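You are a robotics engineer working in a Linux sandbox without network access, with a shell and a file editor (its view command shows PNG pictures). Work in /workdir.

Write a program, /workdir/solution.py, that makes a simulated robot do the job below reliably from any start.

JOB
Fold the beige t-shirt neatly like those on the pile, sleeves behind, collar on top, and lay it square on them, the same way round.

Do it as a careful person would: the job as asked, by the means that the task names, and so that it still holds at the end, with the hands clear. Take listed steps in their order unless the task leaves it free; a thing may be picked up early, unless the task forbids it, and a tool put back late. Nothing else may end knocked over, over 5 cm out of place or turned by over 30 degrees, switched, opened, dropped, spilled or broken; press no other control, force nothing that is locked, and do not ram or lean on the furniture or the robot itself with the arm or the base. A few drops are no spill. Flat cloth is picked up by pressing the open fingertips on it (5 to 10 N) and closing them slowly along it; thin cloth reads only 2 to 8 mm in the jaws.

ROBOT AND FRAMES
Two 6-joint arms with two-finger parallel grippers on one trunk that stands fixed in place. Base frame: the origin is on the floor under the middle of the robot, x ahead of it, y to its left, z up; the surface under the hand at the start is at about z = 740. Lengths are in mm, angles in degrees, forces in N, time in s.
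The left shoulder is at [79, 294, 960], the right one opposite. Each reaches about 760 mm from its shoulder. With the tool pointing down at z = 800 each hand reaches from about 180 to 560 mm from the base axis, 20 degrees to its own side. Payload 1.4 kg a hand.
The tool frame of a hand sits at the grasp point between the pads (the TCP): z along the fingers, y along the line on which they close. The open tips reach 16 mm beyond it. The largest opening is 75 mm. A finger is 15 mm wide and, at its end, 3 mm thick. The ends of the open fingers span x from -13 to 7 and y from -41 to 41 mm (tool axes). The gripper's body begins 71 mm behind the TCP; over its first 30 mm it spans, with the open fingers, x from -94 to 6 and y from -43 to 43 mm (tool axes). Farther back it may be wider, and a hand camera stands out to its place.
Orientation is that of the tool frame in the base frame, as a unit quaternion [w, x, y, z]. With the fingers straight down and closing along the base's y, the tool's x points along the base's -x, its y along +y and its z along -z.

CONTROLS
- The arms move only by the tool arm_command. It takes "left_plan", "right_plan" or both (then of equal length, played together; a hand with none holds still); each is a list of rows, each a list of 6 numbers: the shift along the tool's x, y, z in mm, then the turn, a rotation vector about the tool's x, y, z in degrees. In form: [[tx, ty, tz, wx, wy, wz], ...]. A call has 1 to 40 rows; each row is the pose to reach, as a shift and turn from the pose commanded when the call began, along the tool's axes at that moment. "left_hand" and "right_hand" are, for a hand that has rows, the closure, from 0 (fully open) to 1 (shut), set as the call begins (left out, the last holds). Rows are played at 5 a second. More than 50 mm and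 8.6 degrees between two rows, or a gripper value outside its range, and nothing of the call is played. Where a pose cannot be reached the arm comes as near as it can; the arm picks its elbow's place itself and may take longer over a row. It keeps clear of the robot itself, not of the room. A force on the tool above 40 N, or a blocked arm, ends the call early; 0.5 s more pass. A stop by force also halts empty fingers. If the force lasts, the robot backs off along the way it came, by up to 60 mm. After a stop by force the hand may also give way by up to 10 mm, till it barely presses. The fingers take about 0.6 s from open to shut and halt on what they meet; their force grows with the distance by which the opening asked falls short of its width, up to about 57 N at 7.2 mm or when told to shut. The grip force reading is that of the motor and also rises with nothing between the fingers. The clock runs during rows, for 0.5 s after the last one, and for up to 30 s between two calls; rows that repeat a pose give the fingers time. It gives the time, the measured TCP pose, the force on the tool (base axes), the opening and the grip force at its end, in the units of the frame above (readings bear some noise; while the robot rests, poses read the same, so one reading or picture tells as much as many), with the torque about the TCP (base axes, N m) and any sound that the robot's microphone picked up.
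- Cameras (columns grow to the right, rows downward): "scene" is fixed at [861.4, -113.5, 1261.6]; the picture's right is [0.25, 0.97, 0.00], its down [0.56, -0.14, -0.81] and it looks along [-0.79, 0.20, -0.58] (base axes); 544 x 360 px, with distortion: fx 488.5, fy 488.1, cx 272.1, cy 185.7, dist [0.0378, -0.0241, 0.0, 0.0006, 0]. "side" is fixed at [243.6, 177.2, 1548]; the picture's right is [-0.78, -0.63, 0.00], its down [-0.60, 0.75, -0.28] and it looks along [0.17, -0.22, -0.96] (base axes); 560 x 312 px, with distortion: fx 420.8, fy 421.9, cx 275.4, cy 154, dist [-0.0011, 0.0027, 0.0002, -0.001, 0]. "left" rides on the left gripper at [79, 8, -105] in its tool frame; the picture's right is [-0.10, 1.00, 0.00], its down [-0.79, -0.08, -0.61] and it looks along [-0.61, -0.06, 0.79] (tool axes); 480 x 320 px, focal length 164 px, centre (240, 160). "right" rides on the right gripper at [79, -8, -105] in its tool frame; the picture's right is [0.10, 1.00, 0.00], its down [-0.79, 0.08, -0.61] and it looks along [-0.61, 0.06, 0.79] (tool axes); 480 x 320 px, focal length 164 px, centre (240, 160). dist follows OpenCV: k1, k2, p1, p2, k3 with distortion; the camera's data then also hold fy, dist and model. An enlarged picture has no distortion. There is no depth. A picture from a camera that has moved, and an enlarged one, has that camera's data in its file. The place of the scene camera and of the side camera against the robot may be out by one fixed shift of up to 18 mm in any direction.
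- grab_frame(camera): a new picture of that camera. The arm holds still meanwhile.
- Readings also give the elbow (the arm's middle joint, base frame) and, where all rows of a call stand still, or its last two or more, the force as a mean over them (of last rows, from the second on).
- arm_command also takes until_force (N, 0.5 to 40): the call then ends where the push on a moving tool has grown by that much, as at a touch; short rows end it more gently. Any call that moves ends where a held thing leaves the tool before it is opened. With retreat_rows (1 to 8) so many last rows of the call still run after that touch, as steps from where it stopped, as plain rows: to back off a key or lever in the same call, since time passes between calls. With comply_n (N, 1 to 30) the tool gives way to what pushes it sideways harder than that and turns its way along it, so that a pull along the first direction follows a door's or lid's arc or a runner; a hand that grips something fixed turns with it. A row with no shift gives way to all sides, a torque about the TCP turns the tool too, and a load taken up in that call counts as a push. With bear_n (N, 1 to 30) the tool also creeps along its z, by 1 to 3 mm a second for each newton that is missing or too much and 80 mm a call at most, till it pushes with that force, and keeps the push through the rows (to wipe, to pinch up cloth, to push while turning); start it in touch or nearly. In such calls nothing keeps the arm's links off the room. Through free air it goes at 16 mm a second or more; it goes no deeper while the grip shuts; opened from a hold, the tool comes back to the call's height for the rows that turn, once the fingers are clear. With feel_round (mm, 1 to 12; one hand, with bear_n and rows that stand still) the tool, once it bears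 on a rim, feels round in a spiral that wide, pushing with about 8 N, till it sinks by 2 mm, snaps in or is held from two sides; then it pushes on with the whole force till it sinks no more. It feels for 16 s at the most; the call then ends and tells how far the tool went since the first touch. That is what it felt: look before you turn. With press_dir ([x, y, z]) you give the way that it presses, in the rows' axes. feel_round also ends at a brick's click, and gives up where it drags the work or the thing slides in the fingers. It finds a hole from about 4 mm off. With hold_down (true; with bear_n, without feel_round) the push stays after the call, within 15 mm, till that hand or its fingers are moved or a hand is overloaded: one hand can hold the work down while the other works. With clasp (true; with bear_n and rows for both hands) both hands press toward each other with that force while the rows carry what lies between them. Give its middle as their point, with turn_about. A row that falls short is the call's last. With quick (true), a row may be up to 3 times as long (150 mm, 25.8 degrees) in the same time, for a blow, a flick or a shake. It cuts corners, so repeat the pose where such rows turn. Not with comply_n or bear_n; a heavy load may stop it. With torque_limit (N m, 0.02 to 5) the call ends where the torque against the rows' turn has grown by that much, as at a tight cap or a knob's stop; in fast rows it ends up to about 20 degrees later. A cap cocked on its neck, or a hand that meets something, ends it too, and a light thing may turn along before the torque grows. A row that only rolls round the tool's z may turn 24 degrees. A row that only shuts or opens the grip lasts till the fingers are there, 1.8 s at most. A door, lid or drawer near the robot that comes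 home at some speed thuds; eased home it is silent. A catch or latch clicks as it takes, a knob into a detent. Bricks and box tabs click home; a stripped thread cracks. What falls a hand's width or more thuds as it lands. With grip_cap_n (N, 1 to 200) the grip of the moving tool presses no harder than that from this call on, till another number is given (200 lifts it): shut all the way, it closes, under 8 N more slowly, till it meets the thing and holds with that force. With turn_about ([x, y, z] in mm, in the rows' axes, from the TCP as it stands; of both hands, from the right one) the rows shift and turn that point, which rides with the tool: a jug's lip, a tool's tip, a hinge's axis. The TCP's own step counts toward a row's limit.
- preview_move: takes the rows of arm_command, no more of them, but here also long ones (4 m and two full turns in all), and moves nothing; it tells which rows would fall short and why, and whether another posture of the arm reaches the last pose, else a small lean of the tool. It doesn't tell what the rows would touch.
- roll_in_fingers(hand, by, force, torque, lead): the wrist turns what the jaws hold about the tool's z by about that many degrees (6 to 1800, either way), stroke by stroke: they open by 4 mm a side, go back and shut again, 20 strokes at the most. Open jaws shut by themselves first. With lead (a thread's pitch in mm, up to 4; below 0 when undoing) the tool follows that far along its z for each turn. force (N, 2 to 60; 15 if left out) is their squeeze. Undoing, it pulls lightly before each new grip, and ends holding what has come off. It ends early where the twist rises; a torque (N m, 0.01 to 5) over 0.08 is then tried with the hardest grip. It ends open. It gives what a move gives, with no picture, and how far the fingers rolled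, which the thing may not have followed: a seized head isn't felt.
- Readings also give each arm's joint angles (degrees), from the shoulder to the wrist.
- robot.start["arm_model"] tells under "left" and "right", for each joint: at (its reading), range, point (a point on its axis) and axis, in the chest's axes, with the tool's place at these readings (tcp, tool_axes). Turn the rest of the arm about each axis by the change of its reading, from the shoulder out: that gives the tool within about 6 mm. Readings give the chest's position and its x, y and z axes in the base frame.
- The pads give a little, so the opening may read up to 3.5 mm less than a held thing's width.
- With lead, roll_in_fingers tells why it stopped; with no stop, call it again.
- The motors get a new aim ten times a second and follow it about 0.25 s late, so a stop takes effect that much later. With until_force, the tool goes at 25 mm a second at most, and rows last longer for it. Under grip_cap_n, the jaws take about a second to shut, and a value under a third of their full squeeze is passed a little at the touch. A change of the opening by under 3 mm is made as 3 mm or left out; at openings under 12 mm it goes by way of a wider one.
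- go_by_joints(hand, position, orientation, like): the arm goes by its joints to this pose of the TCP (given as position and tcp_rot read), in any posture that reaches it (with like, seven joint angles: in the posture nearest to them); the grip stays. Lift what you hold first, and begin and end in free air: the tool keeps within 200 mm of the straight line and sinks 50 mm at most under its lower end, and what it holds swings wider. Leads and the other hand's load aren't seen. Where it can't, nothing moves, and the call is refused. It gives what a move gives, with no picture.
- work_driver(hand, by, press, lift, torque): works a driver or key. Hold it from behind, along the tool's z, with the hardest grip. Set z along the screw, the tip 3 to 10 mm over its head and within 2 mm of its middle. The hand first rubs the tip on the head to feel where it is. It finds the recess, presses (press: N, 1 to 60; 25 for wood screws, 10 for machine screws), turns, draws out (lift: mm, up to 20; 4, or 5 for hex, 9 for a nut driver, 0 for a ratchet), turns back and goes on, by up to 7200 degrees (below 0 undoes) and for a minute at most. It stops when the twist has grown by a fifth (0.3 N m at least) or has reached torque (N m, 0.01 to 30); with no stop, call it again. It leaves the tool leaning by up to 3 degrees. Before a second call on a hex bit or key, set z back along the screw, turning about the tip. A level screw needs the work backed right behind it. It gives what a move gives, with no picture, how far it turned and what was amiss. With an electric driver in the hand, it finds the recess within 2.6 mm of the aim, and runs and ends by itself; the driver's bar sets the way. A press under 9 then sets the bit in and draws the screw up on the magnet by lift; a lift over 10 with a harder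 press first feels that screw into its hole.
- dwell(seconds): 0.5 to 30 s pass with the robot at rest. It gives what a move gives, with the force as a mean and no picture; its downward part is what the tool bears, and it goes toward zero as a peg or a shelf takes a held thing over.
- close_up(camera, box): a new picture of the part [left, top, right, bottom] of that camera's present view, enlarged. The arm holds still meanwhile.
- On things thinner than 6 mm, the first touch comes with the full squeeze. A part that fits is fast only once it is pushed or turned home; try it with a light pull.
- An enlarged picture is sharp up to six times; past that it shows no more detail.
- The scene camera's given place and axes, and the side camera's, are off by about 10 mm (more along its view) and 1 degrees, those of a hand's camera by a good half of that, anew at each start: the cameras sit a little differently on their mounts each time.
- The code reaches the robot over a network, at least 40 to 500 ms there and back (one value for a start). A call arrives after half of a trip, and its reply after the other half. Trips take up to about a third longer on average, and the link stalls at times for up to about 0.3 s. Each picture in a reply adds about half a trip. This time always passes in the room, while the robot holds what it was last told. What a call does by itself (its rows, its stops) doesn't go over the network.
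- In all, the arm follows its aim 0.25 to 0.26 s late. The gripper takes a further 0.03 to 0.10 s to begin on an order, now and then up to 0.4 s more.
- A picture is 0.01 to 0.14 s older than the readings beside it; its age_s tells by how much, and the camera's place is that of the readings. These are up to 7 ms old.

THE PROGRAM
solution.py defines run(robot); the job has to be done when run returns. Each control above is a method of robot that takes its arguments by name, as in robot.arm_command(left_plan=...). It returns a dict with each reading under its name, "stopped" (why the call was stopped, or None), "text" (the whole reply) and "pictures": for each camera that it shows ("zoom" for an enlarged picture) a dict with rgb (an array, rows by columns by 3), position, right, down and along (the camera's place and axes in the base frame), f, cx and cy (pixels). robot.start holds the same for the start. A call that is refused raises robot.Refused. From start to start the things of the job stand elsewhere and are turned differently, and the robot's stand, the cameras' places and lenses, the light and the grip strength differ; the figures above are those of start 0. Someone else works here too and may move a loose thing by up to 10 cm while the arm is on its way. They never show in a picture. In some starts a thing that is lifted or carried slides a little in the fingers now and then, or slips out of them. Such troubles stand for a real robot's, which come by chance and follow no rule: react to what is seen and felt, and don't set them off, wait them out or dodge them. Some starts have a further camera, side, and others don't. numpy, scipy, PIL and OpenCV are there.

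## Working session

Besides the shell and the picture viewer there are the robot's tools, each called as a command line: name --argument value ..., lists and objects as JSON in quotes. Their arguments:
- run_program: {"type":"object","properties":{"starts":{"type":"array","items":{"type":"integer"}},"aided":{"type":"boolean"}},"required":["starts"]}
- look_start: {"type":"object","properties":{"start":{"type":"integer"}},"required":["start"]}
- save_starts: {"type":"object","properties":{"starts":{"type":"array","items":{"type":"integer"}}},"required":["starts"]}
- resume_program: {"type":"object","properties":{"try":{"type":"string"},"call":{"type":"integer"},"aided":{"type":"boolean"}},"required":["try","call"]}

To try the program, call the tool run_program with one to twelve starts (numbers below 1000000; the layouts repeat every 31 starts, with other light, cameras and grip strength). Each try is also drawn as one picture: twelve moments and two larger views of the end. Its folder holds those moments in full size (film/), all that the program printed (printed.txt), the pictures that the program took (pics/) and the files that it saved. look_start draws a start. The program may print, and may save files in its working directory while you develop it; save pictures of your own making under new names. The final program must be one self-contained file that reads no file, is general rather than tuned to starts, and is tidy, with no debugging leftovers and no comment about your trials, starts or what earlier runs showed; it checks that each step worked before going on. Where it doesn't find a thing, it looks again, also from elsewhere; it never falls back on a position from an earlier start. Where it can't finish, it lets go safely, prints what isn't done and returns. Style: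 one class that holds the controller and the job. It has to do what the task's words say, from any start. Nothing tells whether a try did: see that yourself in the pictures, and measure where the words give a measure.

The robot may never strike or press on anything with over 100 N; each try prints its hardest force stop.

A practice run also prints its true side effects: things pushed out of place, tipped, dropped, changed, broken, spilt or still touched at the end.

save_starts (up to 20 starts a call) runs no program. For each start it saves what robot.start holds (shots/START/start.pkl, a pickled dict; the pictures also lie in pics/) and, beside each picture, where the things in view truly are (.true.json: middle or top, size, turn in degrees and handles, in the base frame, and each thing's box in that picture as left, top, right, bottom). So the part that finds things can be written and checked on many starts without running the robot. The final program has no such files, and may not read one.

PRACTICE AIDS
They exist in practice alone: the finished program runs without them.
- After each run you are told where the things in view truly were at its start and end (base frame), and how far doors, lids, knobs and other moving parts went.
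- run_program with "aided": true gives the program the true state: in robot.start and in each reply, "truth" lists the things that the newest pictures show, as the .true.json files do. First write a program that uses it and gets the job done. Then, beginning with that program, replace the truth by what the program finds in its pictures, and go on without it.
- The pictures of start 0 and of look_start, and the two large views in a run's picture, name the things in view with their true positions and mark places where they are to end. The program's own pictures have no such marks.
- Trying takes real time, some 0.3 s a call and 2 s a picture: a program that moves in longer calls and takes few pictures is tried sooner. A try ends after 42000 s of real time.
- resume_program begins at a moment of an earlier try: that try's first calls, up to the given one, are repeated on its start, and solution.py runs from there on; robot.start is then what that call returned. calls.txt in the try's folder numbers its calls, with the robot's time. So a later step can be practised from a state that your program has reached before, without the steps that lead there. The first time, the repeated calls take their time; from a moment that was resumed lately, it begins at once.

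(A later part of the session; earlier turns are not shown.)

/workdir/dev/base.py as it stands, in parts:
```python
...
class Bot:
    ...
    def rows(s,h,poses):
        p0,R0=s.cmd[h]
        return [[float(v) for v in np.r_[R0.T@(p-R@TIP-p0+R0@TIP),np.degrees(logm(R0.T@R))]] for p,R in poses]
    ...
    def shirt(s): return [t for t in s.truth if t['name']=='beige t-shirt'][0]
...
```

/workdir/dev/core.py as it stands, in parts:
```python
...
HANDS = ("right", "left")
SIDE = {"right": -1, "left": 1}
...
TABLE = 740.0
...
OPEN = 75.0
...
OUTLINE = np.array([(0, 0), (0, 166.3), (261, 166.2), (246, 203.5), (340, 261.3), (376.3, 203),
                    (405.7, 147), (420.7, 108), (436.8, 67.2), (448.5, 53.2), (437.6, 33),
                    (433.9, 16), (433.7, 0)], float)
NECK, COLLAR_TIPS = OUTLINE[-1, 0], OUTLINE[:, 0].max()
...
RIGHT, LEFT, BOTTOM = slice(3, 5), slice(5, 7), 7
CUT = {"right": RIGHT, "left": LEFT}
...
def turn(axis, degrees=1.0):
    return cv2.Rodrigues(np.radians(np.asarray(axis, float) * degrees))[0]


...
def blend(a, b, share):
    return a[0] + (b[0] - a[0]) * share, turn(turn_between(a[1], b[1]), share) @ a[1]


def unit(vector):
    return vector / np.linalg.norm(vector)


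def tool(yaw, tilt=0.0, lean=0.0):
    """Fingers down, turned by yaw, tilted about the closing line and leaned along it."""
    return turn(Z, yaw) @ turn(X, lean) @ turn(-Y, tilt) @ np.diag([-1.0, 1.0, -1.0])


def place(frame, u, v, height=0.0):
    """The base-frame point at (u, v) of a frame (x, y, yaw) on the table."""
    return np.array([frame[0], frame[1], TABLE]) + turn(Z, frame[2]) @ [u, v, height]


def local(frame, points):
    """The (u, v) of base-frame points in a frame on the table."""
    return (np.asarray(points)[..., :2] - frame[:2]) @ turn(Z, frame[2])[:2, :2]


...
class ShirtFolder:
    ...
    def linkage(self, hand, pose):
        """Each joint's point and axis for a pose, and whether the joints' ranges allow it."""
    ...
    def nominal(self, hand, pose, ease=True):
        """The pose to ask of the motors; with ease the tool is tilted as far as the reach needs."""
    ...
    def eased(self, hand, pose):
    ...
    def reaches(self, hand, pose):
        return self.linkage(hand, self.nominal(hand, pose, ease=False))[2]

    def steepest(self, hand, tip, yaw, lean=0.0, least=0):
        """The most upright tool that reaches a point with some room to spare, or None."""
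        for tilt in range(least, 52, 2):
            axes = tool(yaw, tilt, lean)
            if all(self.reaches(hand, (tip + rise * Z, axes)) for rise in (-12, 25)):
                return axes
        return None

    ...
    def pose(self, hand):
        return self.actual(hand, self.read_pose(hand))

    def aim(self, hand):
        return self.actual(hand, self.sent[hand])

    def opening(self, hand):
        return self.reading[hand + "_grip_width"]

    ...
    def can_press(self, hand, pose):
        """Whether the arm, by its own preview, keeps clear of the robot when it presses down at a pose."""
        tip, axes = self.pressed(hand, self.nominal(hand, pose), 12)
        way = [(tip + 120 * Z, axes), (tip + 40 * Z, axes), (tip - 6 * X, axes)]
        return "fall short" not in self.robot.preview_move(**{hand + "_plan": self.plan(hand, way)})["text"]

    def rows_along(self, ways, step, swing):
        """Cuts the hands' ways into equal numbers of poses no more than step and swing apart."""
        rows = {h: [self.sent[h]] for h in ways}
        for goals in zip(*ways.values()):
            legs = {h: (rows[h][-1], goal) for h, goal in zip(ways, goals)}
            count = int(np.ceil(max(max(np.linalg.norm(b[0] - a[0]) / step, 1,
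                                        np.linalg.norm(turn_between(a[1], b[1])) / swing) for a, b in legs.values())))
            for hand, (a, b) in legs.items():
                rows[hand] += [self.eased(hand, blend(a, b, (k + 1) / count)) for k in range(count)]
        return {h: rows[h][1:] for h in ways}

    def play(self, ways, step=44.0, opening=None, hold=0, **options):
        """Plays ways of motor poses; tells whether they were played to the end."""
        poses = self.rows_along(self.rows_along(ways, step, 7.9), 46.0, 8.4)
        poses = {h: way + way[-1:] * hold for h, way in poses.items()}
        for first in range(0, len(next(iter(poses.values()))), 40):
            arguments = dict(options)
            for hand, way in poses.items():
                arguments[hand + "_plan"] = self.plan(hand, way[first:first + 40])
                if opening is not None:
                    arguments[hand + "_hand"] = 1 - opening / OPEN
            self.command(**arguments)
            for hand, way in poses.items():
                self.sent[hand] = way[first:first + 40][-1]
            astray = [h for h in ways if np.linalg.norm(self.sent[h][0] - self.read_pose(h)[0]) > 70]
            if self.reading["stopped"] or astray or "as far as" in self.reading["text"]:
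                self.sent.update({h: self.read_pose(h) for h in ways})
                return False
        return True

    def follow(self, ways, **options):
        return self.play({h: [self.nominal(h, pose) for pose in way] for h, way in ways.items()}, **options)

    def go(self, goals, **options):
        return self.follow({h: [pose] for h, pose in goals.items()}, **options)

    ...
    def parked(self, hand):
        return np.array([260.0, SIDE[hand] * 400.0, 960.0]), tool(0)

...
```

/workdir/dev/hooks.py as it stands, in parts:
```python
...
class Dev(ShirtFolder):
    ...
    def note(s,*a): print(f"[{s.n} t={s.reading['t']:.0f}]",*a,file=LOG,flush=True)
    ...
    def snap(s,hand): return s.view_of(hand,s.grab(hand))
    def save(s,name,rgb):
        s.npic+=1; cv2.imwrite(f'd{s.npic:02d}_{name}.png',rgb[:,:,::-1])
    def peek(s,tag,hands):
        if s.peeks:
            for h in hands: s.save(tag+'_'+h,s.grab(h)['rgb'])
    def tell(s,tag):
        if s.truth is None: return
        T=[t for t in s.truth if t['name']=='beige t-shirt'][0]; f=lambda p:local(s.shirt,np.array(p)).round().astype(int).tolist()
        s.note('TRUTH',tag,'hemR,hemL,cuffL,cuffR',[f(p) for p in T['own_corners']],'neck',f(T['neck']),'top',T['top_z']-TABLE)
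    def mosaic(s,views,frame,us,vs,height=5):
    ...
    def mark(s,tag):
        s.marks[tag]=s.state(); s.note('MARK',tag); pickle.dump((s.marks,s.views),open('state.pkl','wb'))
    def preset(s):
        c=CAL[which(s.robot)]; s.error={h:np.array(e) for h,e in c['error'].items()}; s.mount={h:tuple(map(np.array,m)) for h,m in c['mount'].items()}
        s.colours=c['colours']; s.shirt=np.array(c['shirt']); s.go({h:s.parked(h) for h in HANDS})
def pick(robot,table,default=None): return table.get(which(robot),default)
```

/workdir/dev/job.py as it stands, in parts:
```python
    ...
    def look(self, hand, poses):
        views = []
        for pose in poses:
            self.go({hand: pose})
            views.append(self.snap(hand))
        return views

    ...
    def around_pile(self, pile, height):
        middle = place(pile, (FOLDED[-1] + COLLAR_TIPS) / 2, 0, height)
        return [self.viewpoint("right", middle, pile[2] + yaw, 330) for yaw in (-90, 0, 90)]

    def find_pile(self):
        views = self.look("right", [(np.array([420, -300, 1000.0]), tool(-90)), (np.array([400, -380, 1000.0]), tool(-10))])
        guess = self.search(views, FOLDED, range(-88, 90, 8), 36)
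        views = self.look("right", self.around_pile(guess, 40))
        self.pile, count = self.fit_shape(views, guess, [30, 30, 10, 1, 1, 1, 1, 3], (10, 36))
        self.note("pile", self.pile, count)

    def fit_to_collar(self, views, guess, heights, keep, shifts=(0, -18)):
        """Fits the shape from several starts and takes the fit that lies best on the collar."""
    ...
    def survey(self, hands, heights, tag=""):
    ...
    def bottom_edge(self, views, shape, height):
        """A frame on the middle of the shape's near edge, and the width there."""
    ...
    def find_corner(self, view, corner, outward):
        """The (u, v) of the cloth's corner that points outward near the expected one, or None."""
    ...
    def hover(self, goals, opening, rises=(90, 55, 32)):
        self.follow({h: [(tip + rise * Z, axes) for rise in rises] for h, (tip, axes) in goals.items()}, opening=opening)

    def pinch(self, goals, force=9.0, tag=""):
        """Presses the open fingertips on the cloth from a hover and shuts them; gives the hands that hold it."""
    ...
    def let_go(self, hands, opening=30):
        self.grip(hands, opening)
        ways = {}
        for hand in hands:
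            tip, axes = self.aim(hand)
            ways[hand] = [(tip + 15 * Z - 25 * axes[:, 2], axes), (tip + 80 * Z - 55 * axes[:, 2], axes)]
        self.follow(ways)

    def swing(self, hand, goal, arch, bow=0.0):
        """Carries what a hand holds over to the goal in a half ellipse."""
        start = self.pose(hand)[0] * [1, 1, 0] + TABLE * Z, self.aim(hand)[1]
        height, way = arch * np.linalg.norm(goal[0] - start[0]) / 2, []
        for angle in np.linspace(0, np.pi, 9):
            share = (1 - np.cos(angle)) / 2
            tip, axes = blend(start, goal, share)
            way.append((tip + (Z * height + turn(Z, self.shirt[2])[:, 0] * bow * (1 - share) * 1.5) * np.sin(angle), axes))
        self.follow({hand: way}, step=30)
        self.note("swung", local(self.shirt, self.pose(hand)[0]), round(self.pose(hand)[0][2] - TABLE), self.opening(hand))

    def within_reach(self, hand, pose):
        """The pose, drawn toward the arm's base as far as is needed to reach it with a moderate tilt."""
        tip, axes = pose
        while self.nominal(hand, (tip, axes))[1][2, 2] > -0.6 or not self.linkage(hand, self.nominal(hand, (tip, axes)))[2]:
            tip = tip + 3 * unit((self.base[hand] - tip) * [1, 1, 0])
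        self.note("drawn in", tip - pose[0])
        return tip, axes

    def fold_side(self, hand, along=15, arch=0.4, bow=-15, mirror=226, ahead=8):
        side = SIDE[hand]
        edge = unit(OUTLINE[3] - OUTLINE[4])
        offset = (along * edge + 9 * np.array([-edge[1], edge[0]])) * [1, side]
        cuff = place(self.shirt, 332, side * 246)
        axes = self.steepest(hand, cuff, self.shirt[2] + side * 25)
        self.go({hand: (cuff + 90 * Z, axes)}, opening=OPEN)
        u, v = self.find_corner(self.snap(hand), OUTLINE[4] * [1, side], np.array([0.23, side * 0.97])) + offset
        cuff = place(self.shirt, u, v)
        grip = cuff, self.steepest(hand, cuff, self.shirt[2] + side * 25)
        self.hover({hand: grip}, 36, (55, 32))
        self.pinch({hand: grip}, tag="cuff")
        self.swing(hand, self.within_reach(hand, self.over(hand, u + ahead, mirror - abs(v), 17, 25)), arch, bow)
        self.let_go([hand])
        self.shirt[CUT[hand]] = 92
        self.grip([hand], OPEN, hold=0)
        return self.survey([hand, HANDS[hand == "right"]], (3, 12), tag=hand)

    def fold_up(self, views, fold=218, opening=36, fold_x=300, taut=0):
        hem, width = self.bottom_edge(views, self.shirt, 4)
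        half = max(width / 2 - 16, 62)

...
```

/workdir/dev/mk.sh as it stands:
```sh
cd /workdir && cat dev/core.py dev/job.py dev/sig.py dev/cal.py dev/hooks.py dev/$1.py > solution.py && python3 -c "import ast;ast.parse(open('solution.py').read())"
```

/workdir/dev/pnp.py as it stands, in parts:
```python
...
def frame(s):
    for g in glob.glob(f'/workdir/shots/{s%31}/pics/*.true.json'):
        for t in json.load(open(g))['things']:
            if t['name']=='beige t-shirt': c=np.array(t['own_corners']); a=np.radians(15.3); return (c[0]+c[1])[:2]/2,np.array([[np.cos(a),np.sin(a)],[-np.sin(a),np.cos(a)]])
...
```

View /workdir/dev/a.png

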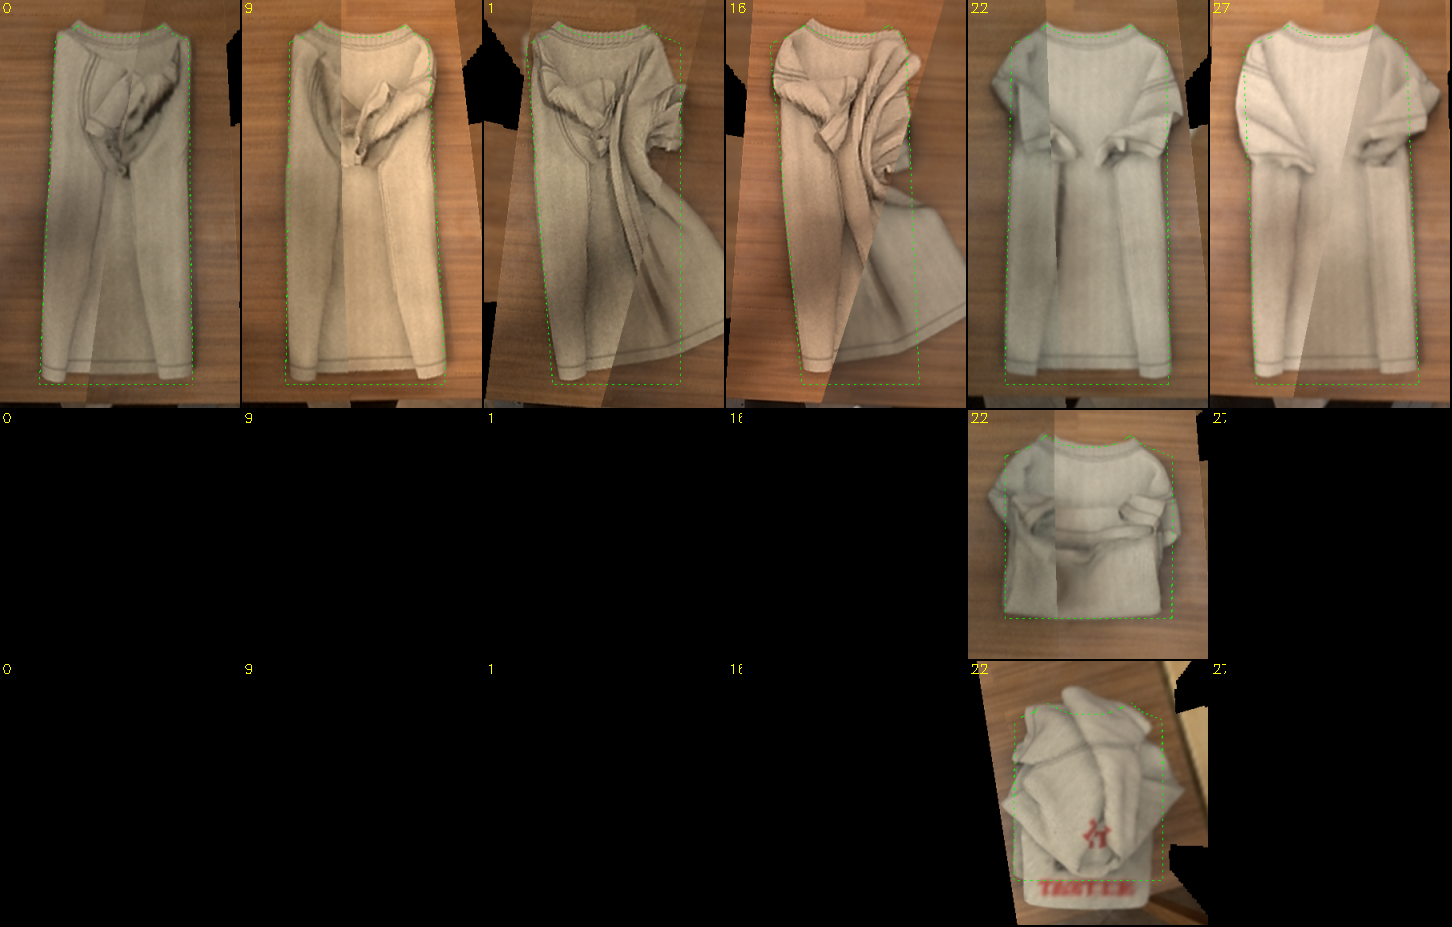

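View /workdir/dev/b.png

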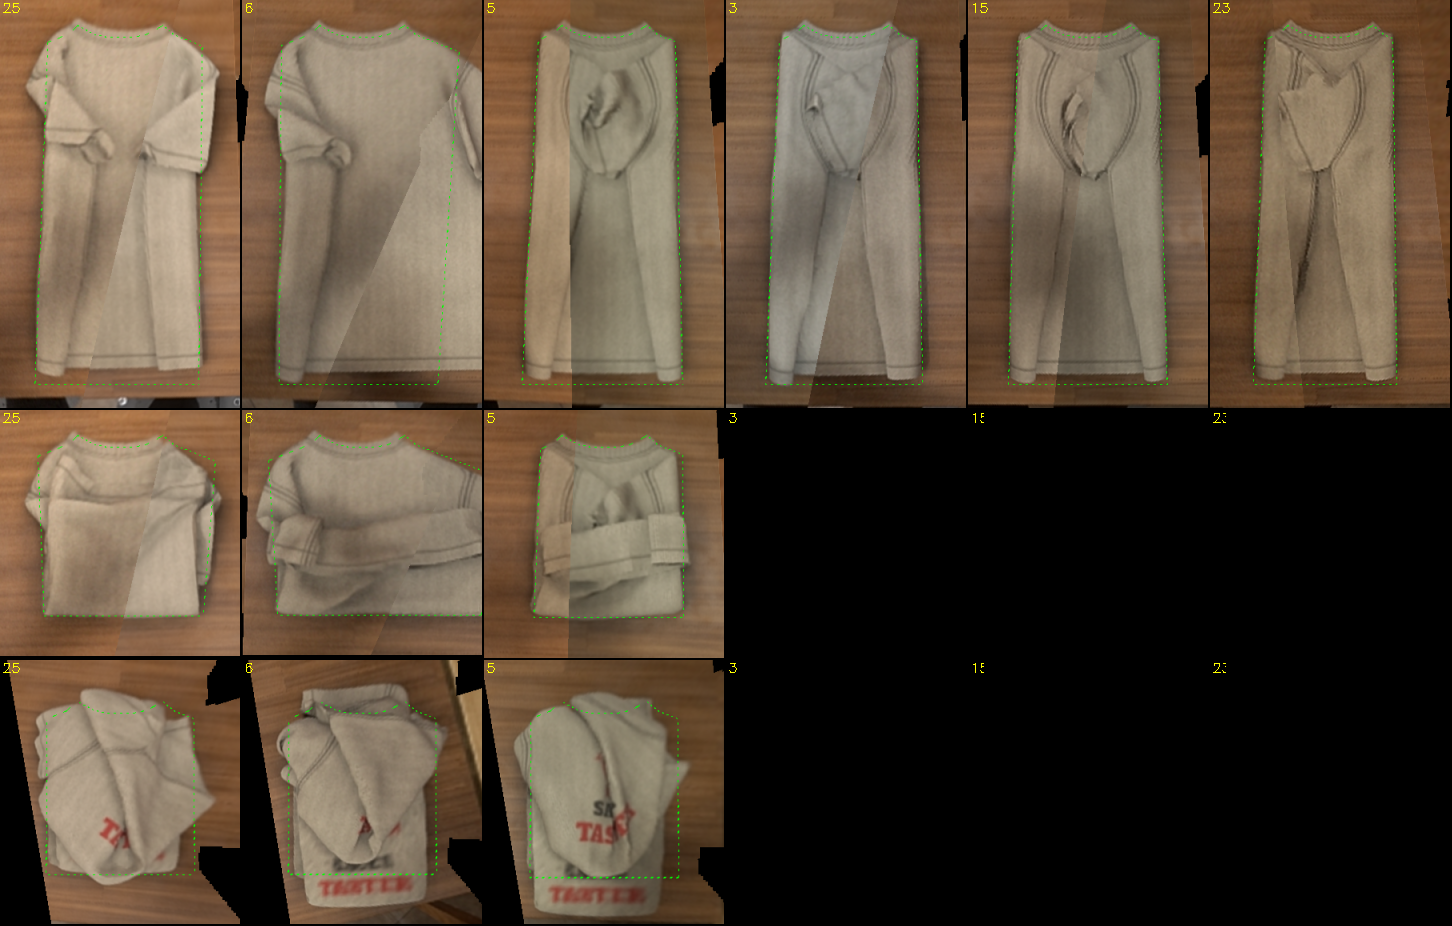

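```bash
cd /workdir; python3 - <<'E'
s=open('dev/job.py').read()
a=s.index("    def swing(")
s=s[:a]+'''    def swing(self, hand, goal, arch, bow=0.0):
        """Carries what a hand holds over to the goal in a half ellipse."""
        start = self.pose(hand)[0] * [1, 1, 0] + TABLE * Z, self.aim(hand)[1]
        height, way = arch * np.linalg.norm(goal[0] - start[0]) / 2, []
        for angle in np.linspace(0, np.pi, 9):
            share = (1 - np.cos(angle)) / 2
            tip, axes = blend(start, goal, share)
            way.append((tip + (Z * height + turn(Z, self.shirt[2])[:, 0] * bow * (1 - share) * 1.5) * np.sin(angle), axes))
        self.follow({hand: way}, step=30)
        self.note("swung", local(self.shirt, self.pose(hand)[0]), round(self.pose(hand)[0][2] - TABLE), self.opening(hand))

    def within_reach(self, hand, pose):
        """The pose, drawn toward the arm's base as far as is needed to reach it with a moderate tilt."""
        tip, axes = pose
        while self.nominal(hand, (tip, axes))[1][2, 2] > -0.62 or not self.linkage(hand, self.nominal(hand, (tip, axes)))[2]:
            tip = tip - 3 * turn(Z, self.shirt[2])[:, 0]
        slant = np.degrees(np.arccos(-self.nominal(hand, (tip, axes))[1][2, 2]))
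        self.note("drawn in", tip - pose[0], slant)
        return (tip + 1.3 * max(slant - 30, 0) * Z, axes), slant

    def fold_side(self, hand, along=12, arch=0.4, bow=-20, mirror=232, ahead=20):
        side = SIDE[hand]
        edge = unit(OUTLINE[3] - OUTLINE[4])
        offset = (along * edge + 9 * np.array([-edge[1], edge[0]])) * [1, side]
        cuff = place(self.shirt, 332, side * 246)
        axes = self.steepest(hand, cuff, self.shirt[2] + side * 25)
        self.go({hand: (cuff + 90 * Z, axes)}, opening=OPEN)
        u, v = self.find_corner(self.snap(hand), OUTLINE[4] * [1, side], np.array([0.23, side * 0.97])) + offset
        cuff = place(self.shirt, u, v)
        grip = cuff, self.steepest(hand, cuff, self.shirt[2] + side * 25)
        self.hover({hand: grip}, 36, (55, 32))
        self.pinch({hand: grip}, tag="cuff")
        goal, slant = self.within_reach(hand, self.over(hand, u + ahead, mirror - abs(v), 17, 25))
        far = np.clip((slant - 35) / 12, 0, 1)
        self.swing(hand, goal, arch + 0.12 * far, bow - 25 * far)
        self.let_go([hand])
        self.shirt[CUT[hand]] = 92
        self.grip([hand], OPEN, hold=0)
        return self.survey([hand, HANDS[hand == "right"]], (3, 12), tag=hand)

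    def fold_up(self, views, fold=218, opening=36, fold_x=310, taut=0, yaw=0, tilt=-18, lean=15, inside=10, inset=14):
        hem, width = self.bottom_edge(views, self.shirt, 4)
        half = width / 2 - inside

        def poses(frame, u, height, tilt=tilt):
            return {h: (place(frame, u, SIDE[h] * half, height), tool(frame[2] - SIDE[h] * yaw, tilt, -SIDE[h] * lean)) for h in HANDS}

        def carry(frame, way, tilt=tilt):
            self.follow({h: [poses(frame, u, height, tilt)[h] for u, height in way] for h in HANDS}, step=25)
        self.go(poses(hem, 60, 150))
        insets = {h: next((i for i in range(inset, 70, 5) if self.can_press(h, poses(hem, i, 4)[h])), 70) for h in HANDS}
        inset = max(insets.values())
        self.note("hem inset", insets, hem, width)
        self.hover(poses(hem, inset, 0), opening)
        self.pinch(poses(hem, inset, 4), tag="hem")
        self.peek("hem", ["scene", "left"])
        held = local(self.shirt, hem)[0] + inset + 6
        radius = fold - held - 8
        line = np.r_[place(self.shirt, 0, (self.shirt[5] - self.shirt[3]) / 2)[:2], self.shirt[2]]
        top = max((fold_x - self.shirt[0]) / 0.965 - 50, held - 10)
        carry(line, [(held, 50), (top + 15, 0.65 * radius), (top, radius)])
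        self.note("lifted", {h: self.opening(h) for h in HANDS}, radius, top)
        self.peek("lifted", ["scene"])
        carry(line, [(top + 50, radius)], 0)
        views = [self.snap(h) for h in HANDS]
        self.save("liftview", views[0]["rgb"])
        guess = np.r_[place(self.shirt, top + 80 - fold, 0)[:2], self.shirt[2:]]
        moved = self.fit_to_collar(views, guess, (3, 12), lambda u, v: u > 290, (-36, -18, 0, 18, 36))
        self.note("dragged", local(self.shirt, moved), moved[2:], "guess", local(self.shirt, guess))
        self.shirt = moved
        self.tell("lifted")
        line = np.r_[place(self.shirt, 0, (self.shirt[6] - self.shirt[4]) / 2)[:2], self.shirt[2]]
        carry(line, [(fold + (radius + taut * a / 80) * np.sin(np.radians(a)), radius * np.cos(np.radians(a))) for a in (0, 20, 40, 60)]
              + [(fold + radius + taut - 4, 30)])
        self.note("laid", {h: (local(self.shirt, self.pose(h)[0]), round(self.pose(h)[0][2] - TABLE), self.opening(h), self.pose(h)[1][:, 2]) for h in HANDS})
        self.peek("laid", ["scene"])
        self.grip(HANDS, 30)
        carry(line, [(fold + radius + taut + 15, 45), (fold + radius + taut + 15, 110)])
        self.go({h: (self.aim(h)[0] + 60 * Z + 100 * SIDE[h] * Y, self.aim(h)[1]) for h in HANDS})
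        self.go({"left": self.parked("left")}, opening=OPEN)
        self.shirt[BOTTOM] = fold
        return self.survey(HANDS, (4, 16), tag="packet")

    def lay_on_pile(self, views, where="fold", drag=0, hang=-15, lean=10, opening=60, depth=42, lean2=55, balance=0.53, bulge=0.1):
        hand, pile_top = "right", 42
        edge, width = self.bottom_edge(views, self.shirt, 10)
        length = local(edge, place(self.shirt, COLLAR_TIPS, 0))[0]
        self.note("packet", length, width)
        centre = np.array([balance * length, 0])
        spot, sign = {"fold": ((0, 0), 1), "side": ((centre[0], -width / 2), -1), "cornerL": ((0, width / 2), 1),
                      "cornerR": ((0, -width / 2), -1)}[where]
        inward = unit(centre - spot)
        angle = np.degrees(np.arctan2(inward[1], inward[0]))
        span = max((np.array([length - 12, v * width / 2]) - spot) @ inward for v in (-1, 1))
        source = np.r_[place(edge, *spot)[:2], edge[2] + angle]
        goal = np.r_[place(self.pile, (self.pile[BOTTOM] + COLLAR_TIPS - length) / 2 + spot[0], -spot[1])[:2], self.pile[2] - angle]
        slant = np.radians(lean)
        first, last = source[2] + sign * 90, goal[2] - sign * 90
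        axes = tool(first, 0, -sign * lean)
        tip = place(source, depth - opening / 2 * np.cos(slant), 0, opening / 2 * np.sin(slant) + 2)
        self.hover({hand: (tip, axes)}, opening, (120, 70, 45))
        self.pinch({hand: (tip, axes)}, tag="fold")
        high = span + pile_top + 22
        self.follow({hand: [(place(source, u, 0, height), tool(first, 0, sign * hang)) for u, height in ((25, 55), (55, 155), (75, high))]}, step=25)
        self.note("hanging", self.opening(hand))
        self.peek("hang", ["scene"])
        top, over = self.aim(hand)[0], place(goal, 100, 0, high)
        self.follow({hand: [(top + (over - top) * s, tool(first + (last - first) * s, 0, sign * hang))
                            for s in np.linspace(0, 1, 9)[1:]]}, step=25)
        while not self.reaches(hand, (place(goal, span + drag + 20, 0, high), tool(last, 0, 62))) and where == "fold":
            drag -= 4
        self.follow({hand: [(place(goal, span + drag + 8, 0, high), tool(last, 0, sign * hang))]}, step=25)
        self.note("over", drag, local(goal, self.pose(hand)[0]), self.pose(hand)[0][2] - TABLE, self.pose(hand)[1][:, 2])
        self.peek("over", ["side", hand])
        way = [(place(goal, (span + drag) * a + 14 * (1 - a), 0, pile_top + 22 * (1 - a) + span * (0.92 * a + bulge * np.sin(np.pi * a))),
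                tool(last, 0, sign * (hang + (lean2 - hang) * min(max(1.5 - 2.2 * a, 0), 1)))) for a in (1, 0.8, 0.6, 0.4, 0.2, 0)]
        self.follow({hand: way}, step=20)
        self.note("put", local(goal, self.pose(hand)[0]), self.pose(hand)[0][2] - TABLE, self.opening(hand), self.pose(hand)[1][:, 2])
        self.peek("put", [hand])
        self.grip([hand], 30)
        self.follow({hand: [(place(goal, u, 0, pile_top + height), way[-1][1]) for u, height in ((-25, 30), (-45, 90))]}, step=25)
        self.go({hand: (self.aim(hand)[0] + 60 * Z, tool(last))}, opening=OPEN)
        views = self.look("right", self.around_pile(self.pile, 60)[:1])
        self.shirt = self.pile
        self.tell("final")
        self.views["final"] = views
        self.save("final", self.mosaic(views, self.pile, np.arange(500, 170, -1), np.arange(150, -150, -1), 62))
        self.go({hand: self.parked(hand)})
        self.peek("end", ["side"])
'''
open('dev/job.py','w').write(s)
E
cat > dev/e14.py <<'E'
def run(robot):
    b=Dev(robot); b.preset(); b.find_pile(); b.go({'right':b.parked('right')}); b.mark('start')
    ahead=pick(robot,{0:32,9:32,22:32,3:32},20)
    u=pick(robot,{27:dict(yaw=30),15:dict(yaw=30),5:dict(yaw=30),25:dict(yaw=30)},{})
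    f=pick(robot,{0:'side',1:'cornerL',22:'cornerL',25:'cornerR',9:'cornerR',27:'cornerL',5:'side',16:'side',3:'cornerL',6:'cornerR',15:'side',23:'cornerR'})
    try:
        for h in HANDS[::-1]: v=b.fold_side(h,ahead=ahead); b.mark(h)
        v=b.fold_up(v,**u); b.mark('packet')
        b.lay_on_pile(v,where=f); b.mark('end')
    except Exception as e:
        import traceback; b.note(traceback.format_exc())
E
sh dev/mk.sh e14; for k in 23 1; do python3 dev/fake.py $k | cut -c1-220 | grep -v "pressed\|shut\|collar\|MARK\|survey"; done
```

```text
[11 t=16] pile [ 201.9 -408.1   -9.5   94.2   94.6   94.2   94.5  228. ] 259
[14 t=21] corner [-8.  -9.7] 1
[17 t=25] drawn in [0. 0. 0.] 23.506080858842317
[18 t=28] swung [346.5  -5.7] 17 2
[29 t=46] corner [15.9 11.4] 2
[32 t=50] drawn in [0. 0. 0.] 21.32463664723868
[33 t=53] swung [370.4   3.9] 17 2
[42 t=68] edge [24.0, 21.0] -156.0 159.0 0.6740368979845053
[43 t=70] hem inset {'right': 14, 'left': 14} [ 231.9 -129.7   15.8] 315.0
[49 t=76] lifted {'right': 2, 'left': 2} 167.5 53.06523953630729
[53 t=77] dragged [-122.   -26.8] [  13.1   90.1  115.7  108.2  137.6 -100. ] guess [-84.9  -0. ]
[54 t=81] laid {'right': (array([ 381.5, -136.6]), 30, 2, array([-0.2,  0.2, -1. ])), 'left': (array([381.5, 158.4]), 30, 2, array([-0.2, -0.3, -0.9]))}
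[65 t=98] edge [176.63487128018795, 176.63487128018795] -114.0 159.0 0.0
[65 t=98] packet 271.86512871981205 273.0
[69 t=107] hanging 2
[71 t=110] Traceback (most recent call last):
  File "/workdir/solution.py", line 777, in run
    b.lay_on_pile(v,where=f); b.mark('end')
    ~~~~~~~~~~~~~^^^^^^^^^^^
  File "/workdir/solution.py", line 701, in lay_on_pile
    self.follow({hand: [(place(goal, span + drag + 8, 0, high), tool(last, 0, sign * hang))]}, step=25)
    ~~~~~~~~~~~^^^^^^^^^^^^^^^^^^^^^^^^^^^^^^^^^^^^^^^^^^^^^^^^^^^^^^^^^^^^^^^^^^^^^^^^^^^^^^^^^^^^^^^^
  File "/workdir/solution.py", line 260, in follow
    return self.play({h: [self.nominal(h, pose) for pose in way] for h, way in ways.items()}, **options)
           ~~~~~~~~~^^^^^^^^^^^^^^^^^^^^^^^^^^^^^^^^^^^^^^^^^^^^^^^^^^^^^^^^^^^^^^^^^^^^^^^^^^^^^^^^^^^^
  File "/workdir/solution.py", line 250, in play
    self.command(**arguments)
    ~~~~~~~~~~~~^^^^^^^^^^^^^
  File "/workdir/solution.py", line 731, in command
    super().command(**k); s.n+=1; r=s.reading
    ~~~~~~~~~~~~~~~^^^^^
  File "/workdir/solution.py", line 217, in command
    self.reading = self.robot.arm_command(**arguments)
                   ~~~~~~~~~~~~~~~~~~~~~~^^^^^^^^^^^^^
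  File "/workdir/dev/fake.py", line 23, in arm_command
    Q=Rot.from_rotvec(row[3:],degrees=True); assert np.linalg.norm(row[:3]-last[:3])<=50,('step',row,last); assert np.degrees((Q*Rot.from_rotvec(last[3:],degrees=True).inv()).magnitude())<=8.6,'turn'; last=row
                                                                                                                   ^^^^^^^^^^^^^^^^^^^^^^^^^^^^^^^^^^^^^^^^^^^^^^^^^^^^^^^^^^^^^^^^^^^^^^^^^^^^^
AssertionError: turn


[11 t=16] pile [ 133.2 -307.9    4.7   93.6   93.6   93.6   93.5  230.9] 268
[14 t=21] corner [13.3  5.5] 1
[17 t=25] drawn in [0. 0. 0.] 20.554239653917726
[18 t=28] swung [367.9 -20.9] 17 2
[29 t=46] corner [ 75.  -82.2] 0
[29 t=46] Traceback (most recent call last):
  File "/workdir/solution.py", line 775, in run
    for h in HANDS[::-1]: v=b.fold_side(h,ahead=ahead); b.mark(h)
                            ~~~~~~~~~~~^^^^^^^^^^^^^^^
  File "/workdir/solution.py", line 617, in fold_side
    u, v = self.find_corner(self.snap(hand), OUTLINE[4] * [1, side], np.array([0.23, side * 0.97])) + offset
           ~~~~~~~~~~~~~~~~~~~~~~~~~~~~~~~~~~~~~~~~~~~~~~~~~~~~~~~~~~~~~~~~~~~~~~~~~~~~~~~~~~~~~~~~~^~~~~~~~
TypeError: unsupported operand type(s) for +: 'NoneType' and 'float'
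```

```bash
cd /workdir; python3 - <<'E'
s=open('dev/core.py').read()
s=s.replace("""    def rows_along(self, ways, step, swing):""","""    def rows_along(self, ways, step, swing, ease):""")
s=s.replace("""                rows[hand] += [self.eased(hand, blend(a, b, (k + 1) / count)) for k in range(count)]""","""                poses = [blend(a, b, (k + 1) / count) for k in range(count)]
                rows[hand] += [self.eased(hand, pose) for pose in poses] if ease else poses""")
s=s.replace("self.rows_along(self.rows_along(ways, step, 7.9), 46.0, 8.4)","self.rows_along(self.rows_along(ways, step, 7.9, True), 46.0, 8.4, False)")
open('dev/core.py','w').write(s)
E
sh dev/mk.sh e14; for k in 22 0; do python3 dev/fake.py $k | cut -c1-160 | grep -v "pressed\|shut\|collar\|MARK\|survey" | tail -4; done
```

```text
[69 t=109] hanging 2
[72 t=119] over 0 [428.9  -0. ] 484.89425407234717 [ 0.9 -0.2 -0.4]
[75 t=126] put [14. -0.] 63.99890515057734 2 [ 0.6  0.5 -0.6]

[69 t=107] hanging 2
[72 t=113] over 0 [314.  -0.] 370.0004024401592 [ 0.7 -0.1 -0.7]
[75 t=119] put [14. -0.] 64.00019460008718 2 [ 0.3 -0.7 -0.6]
```

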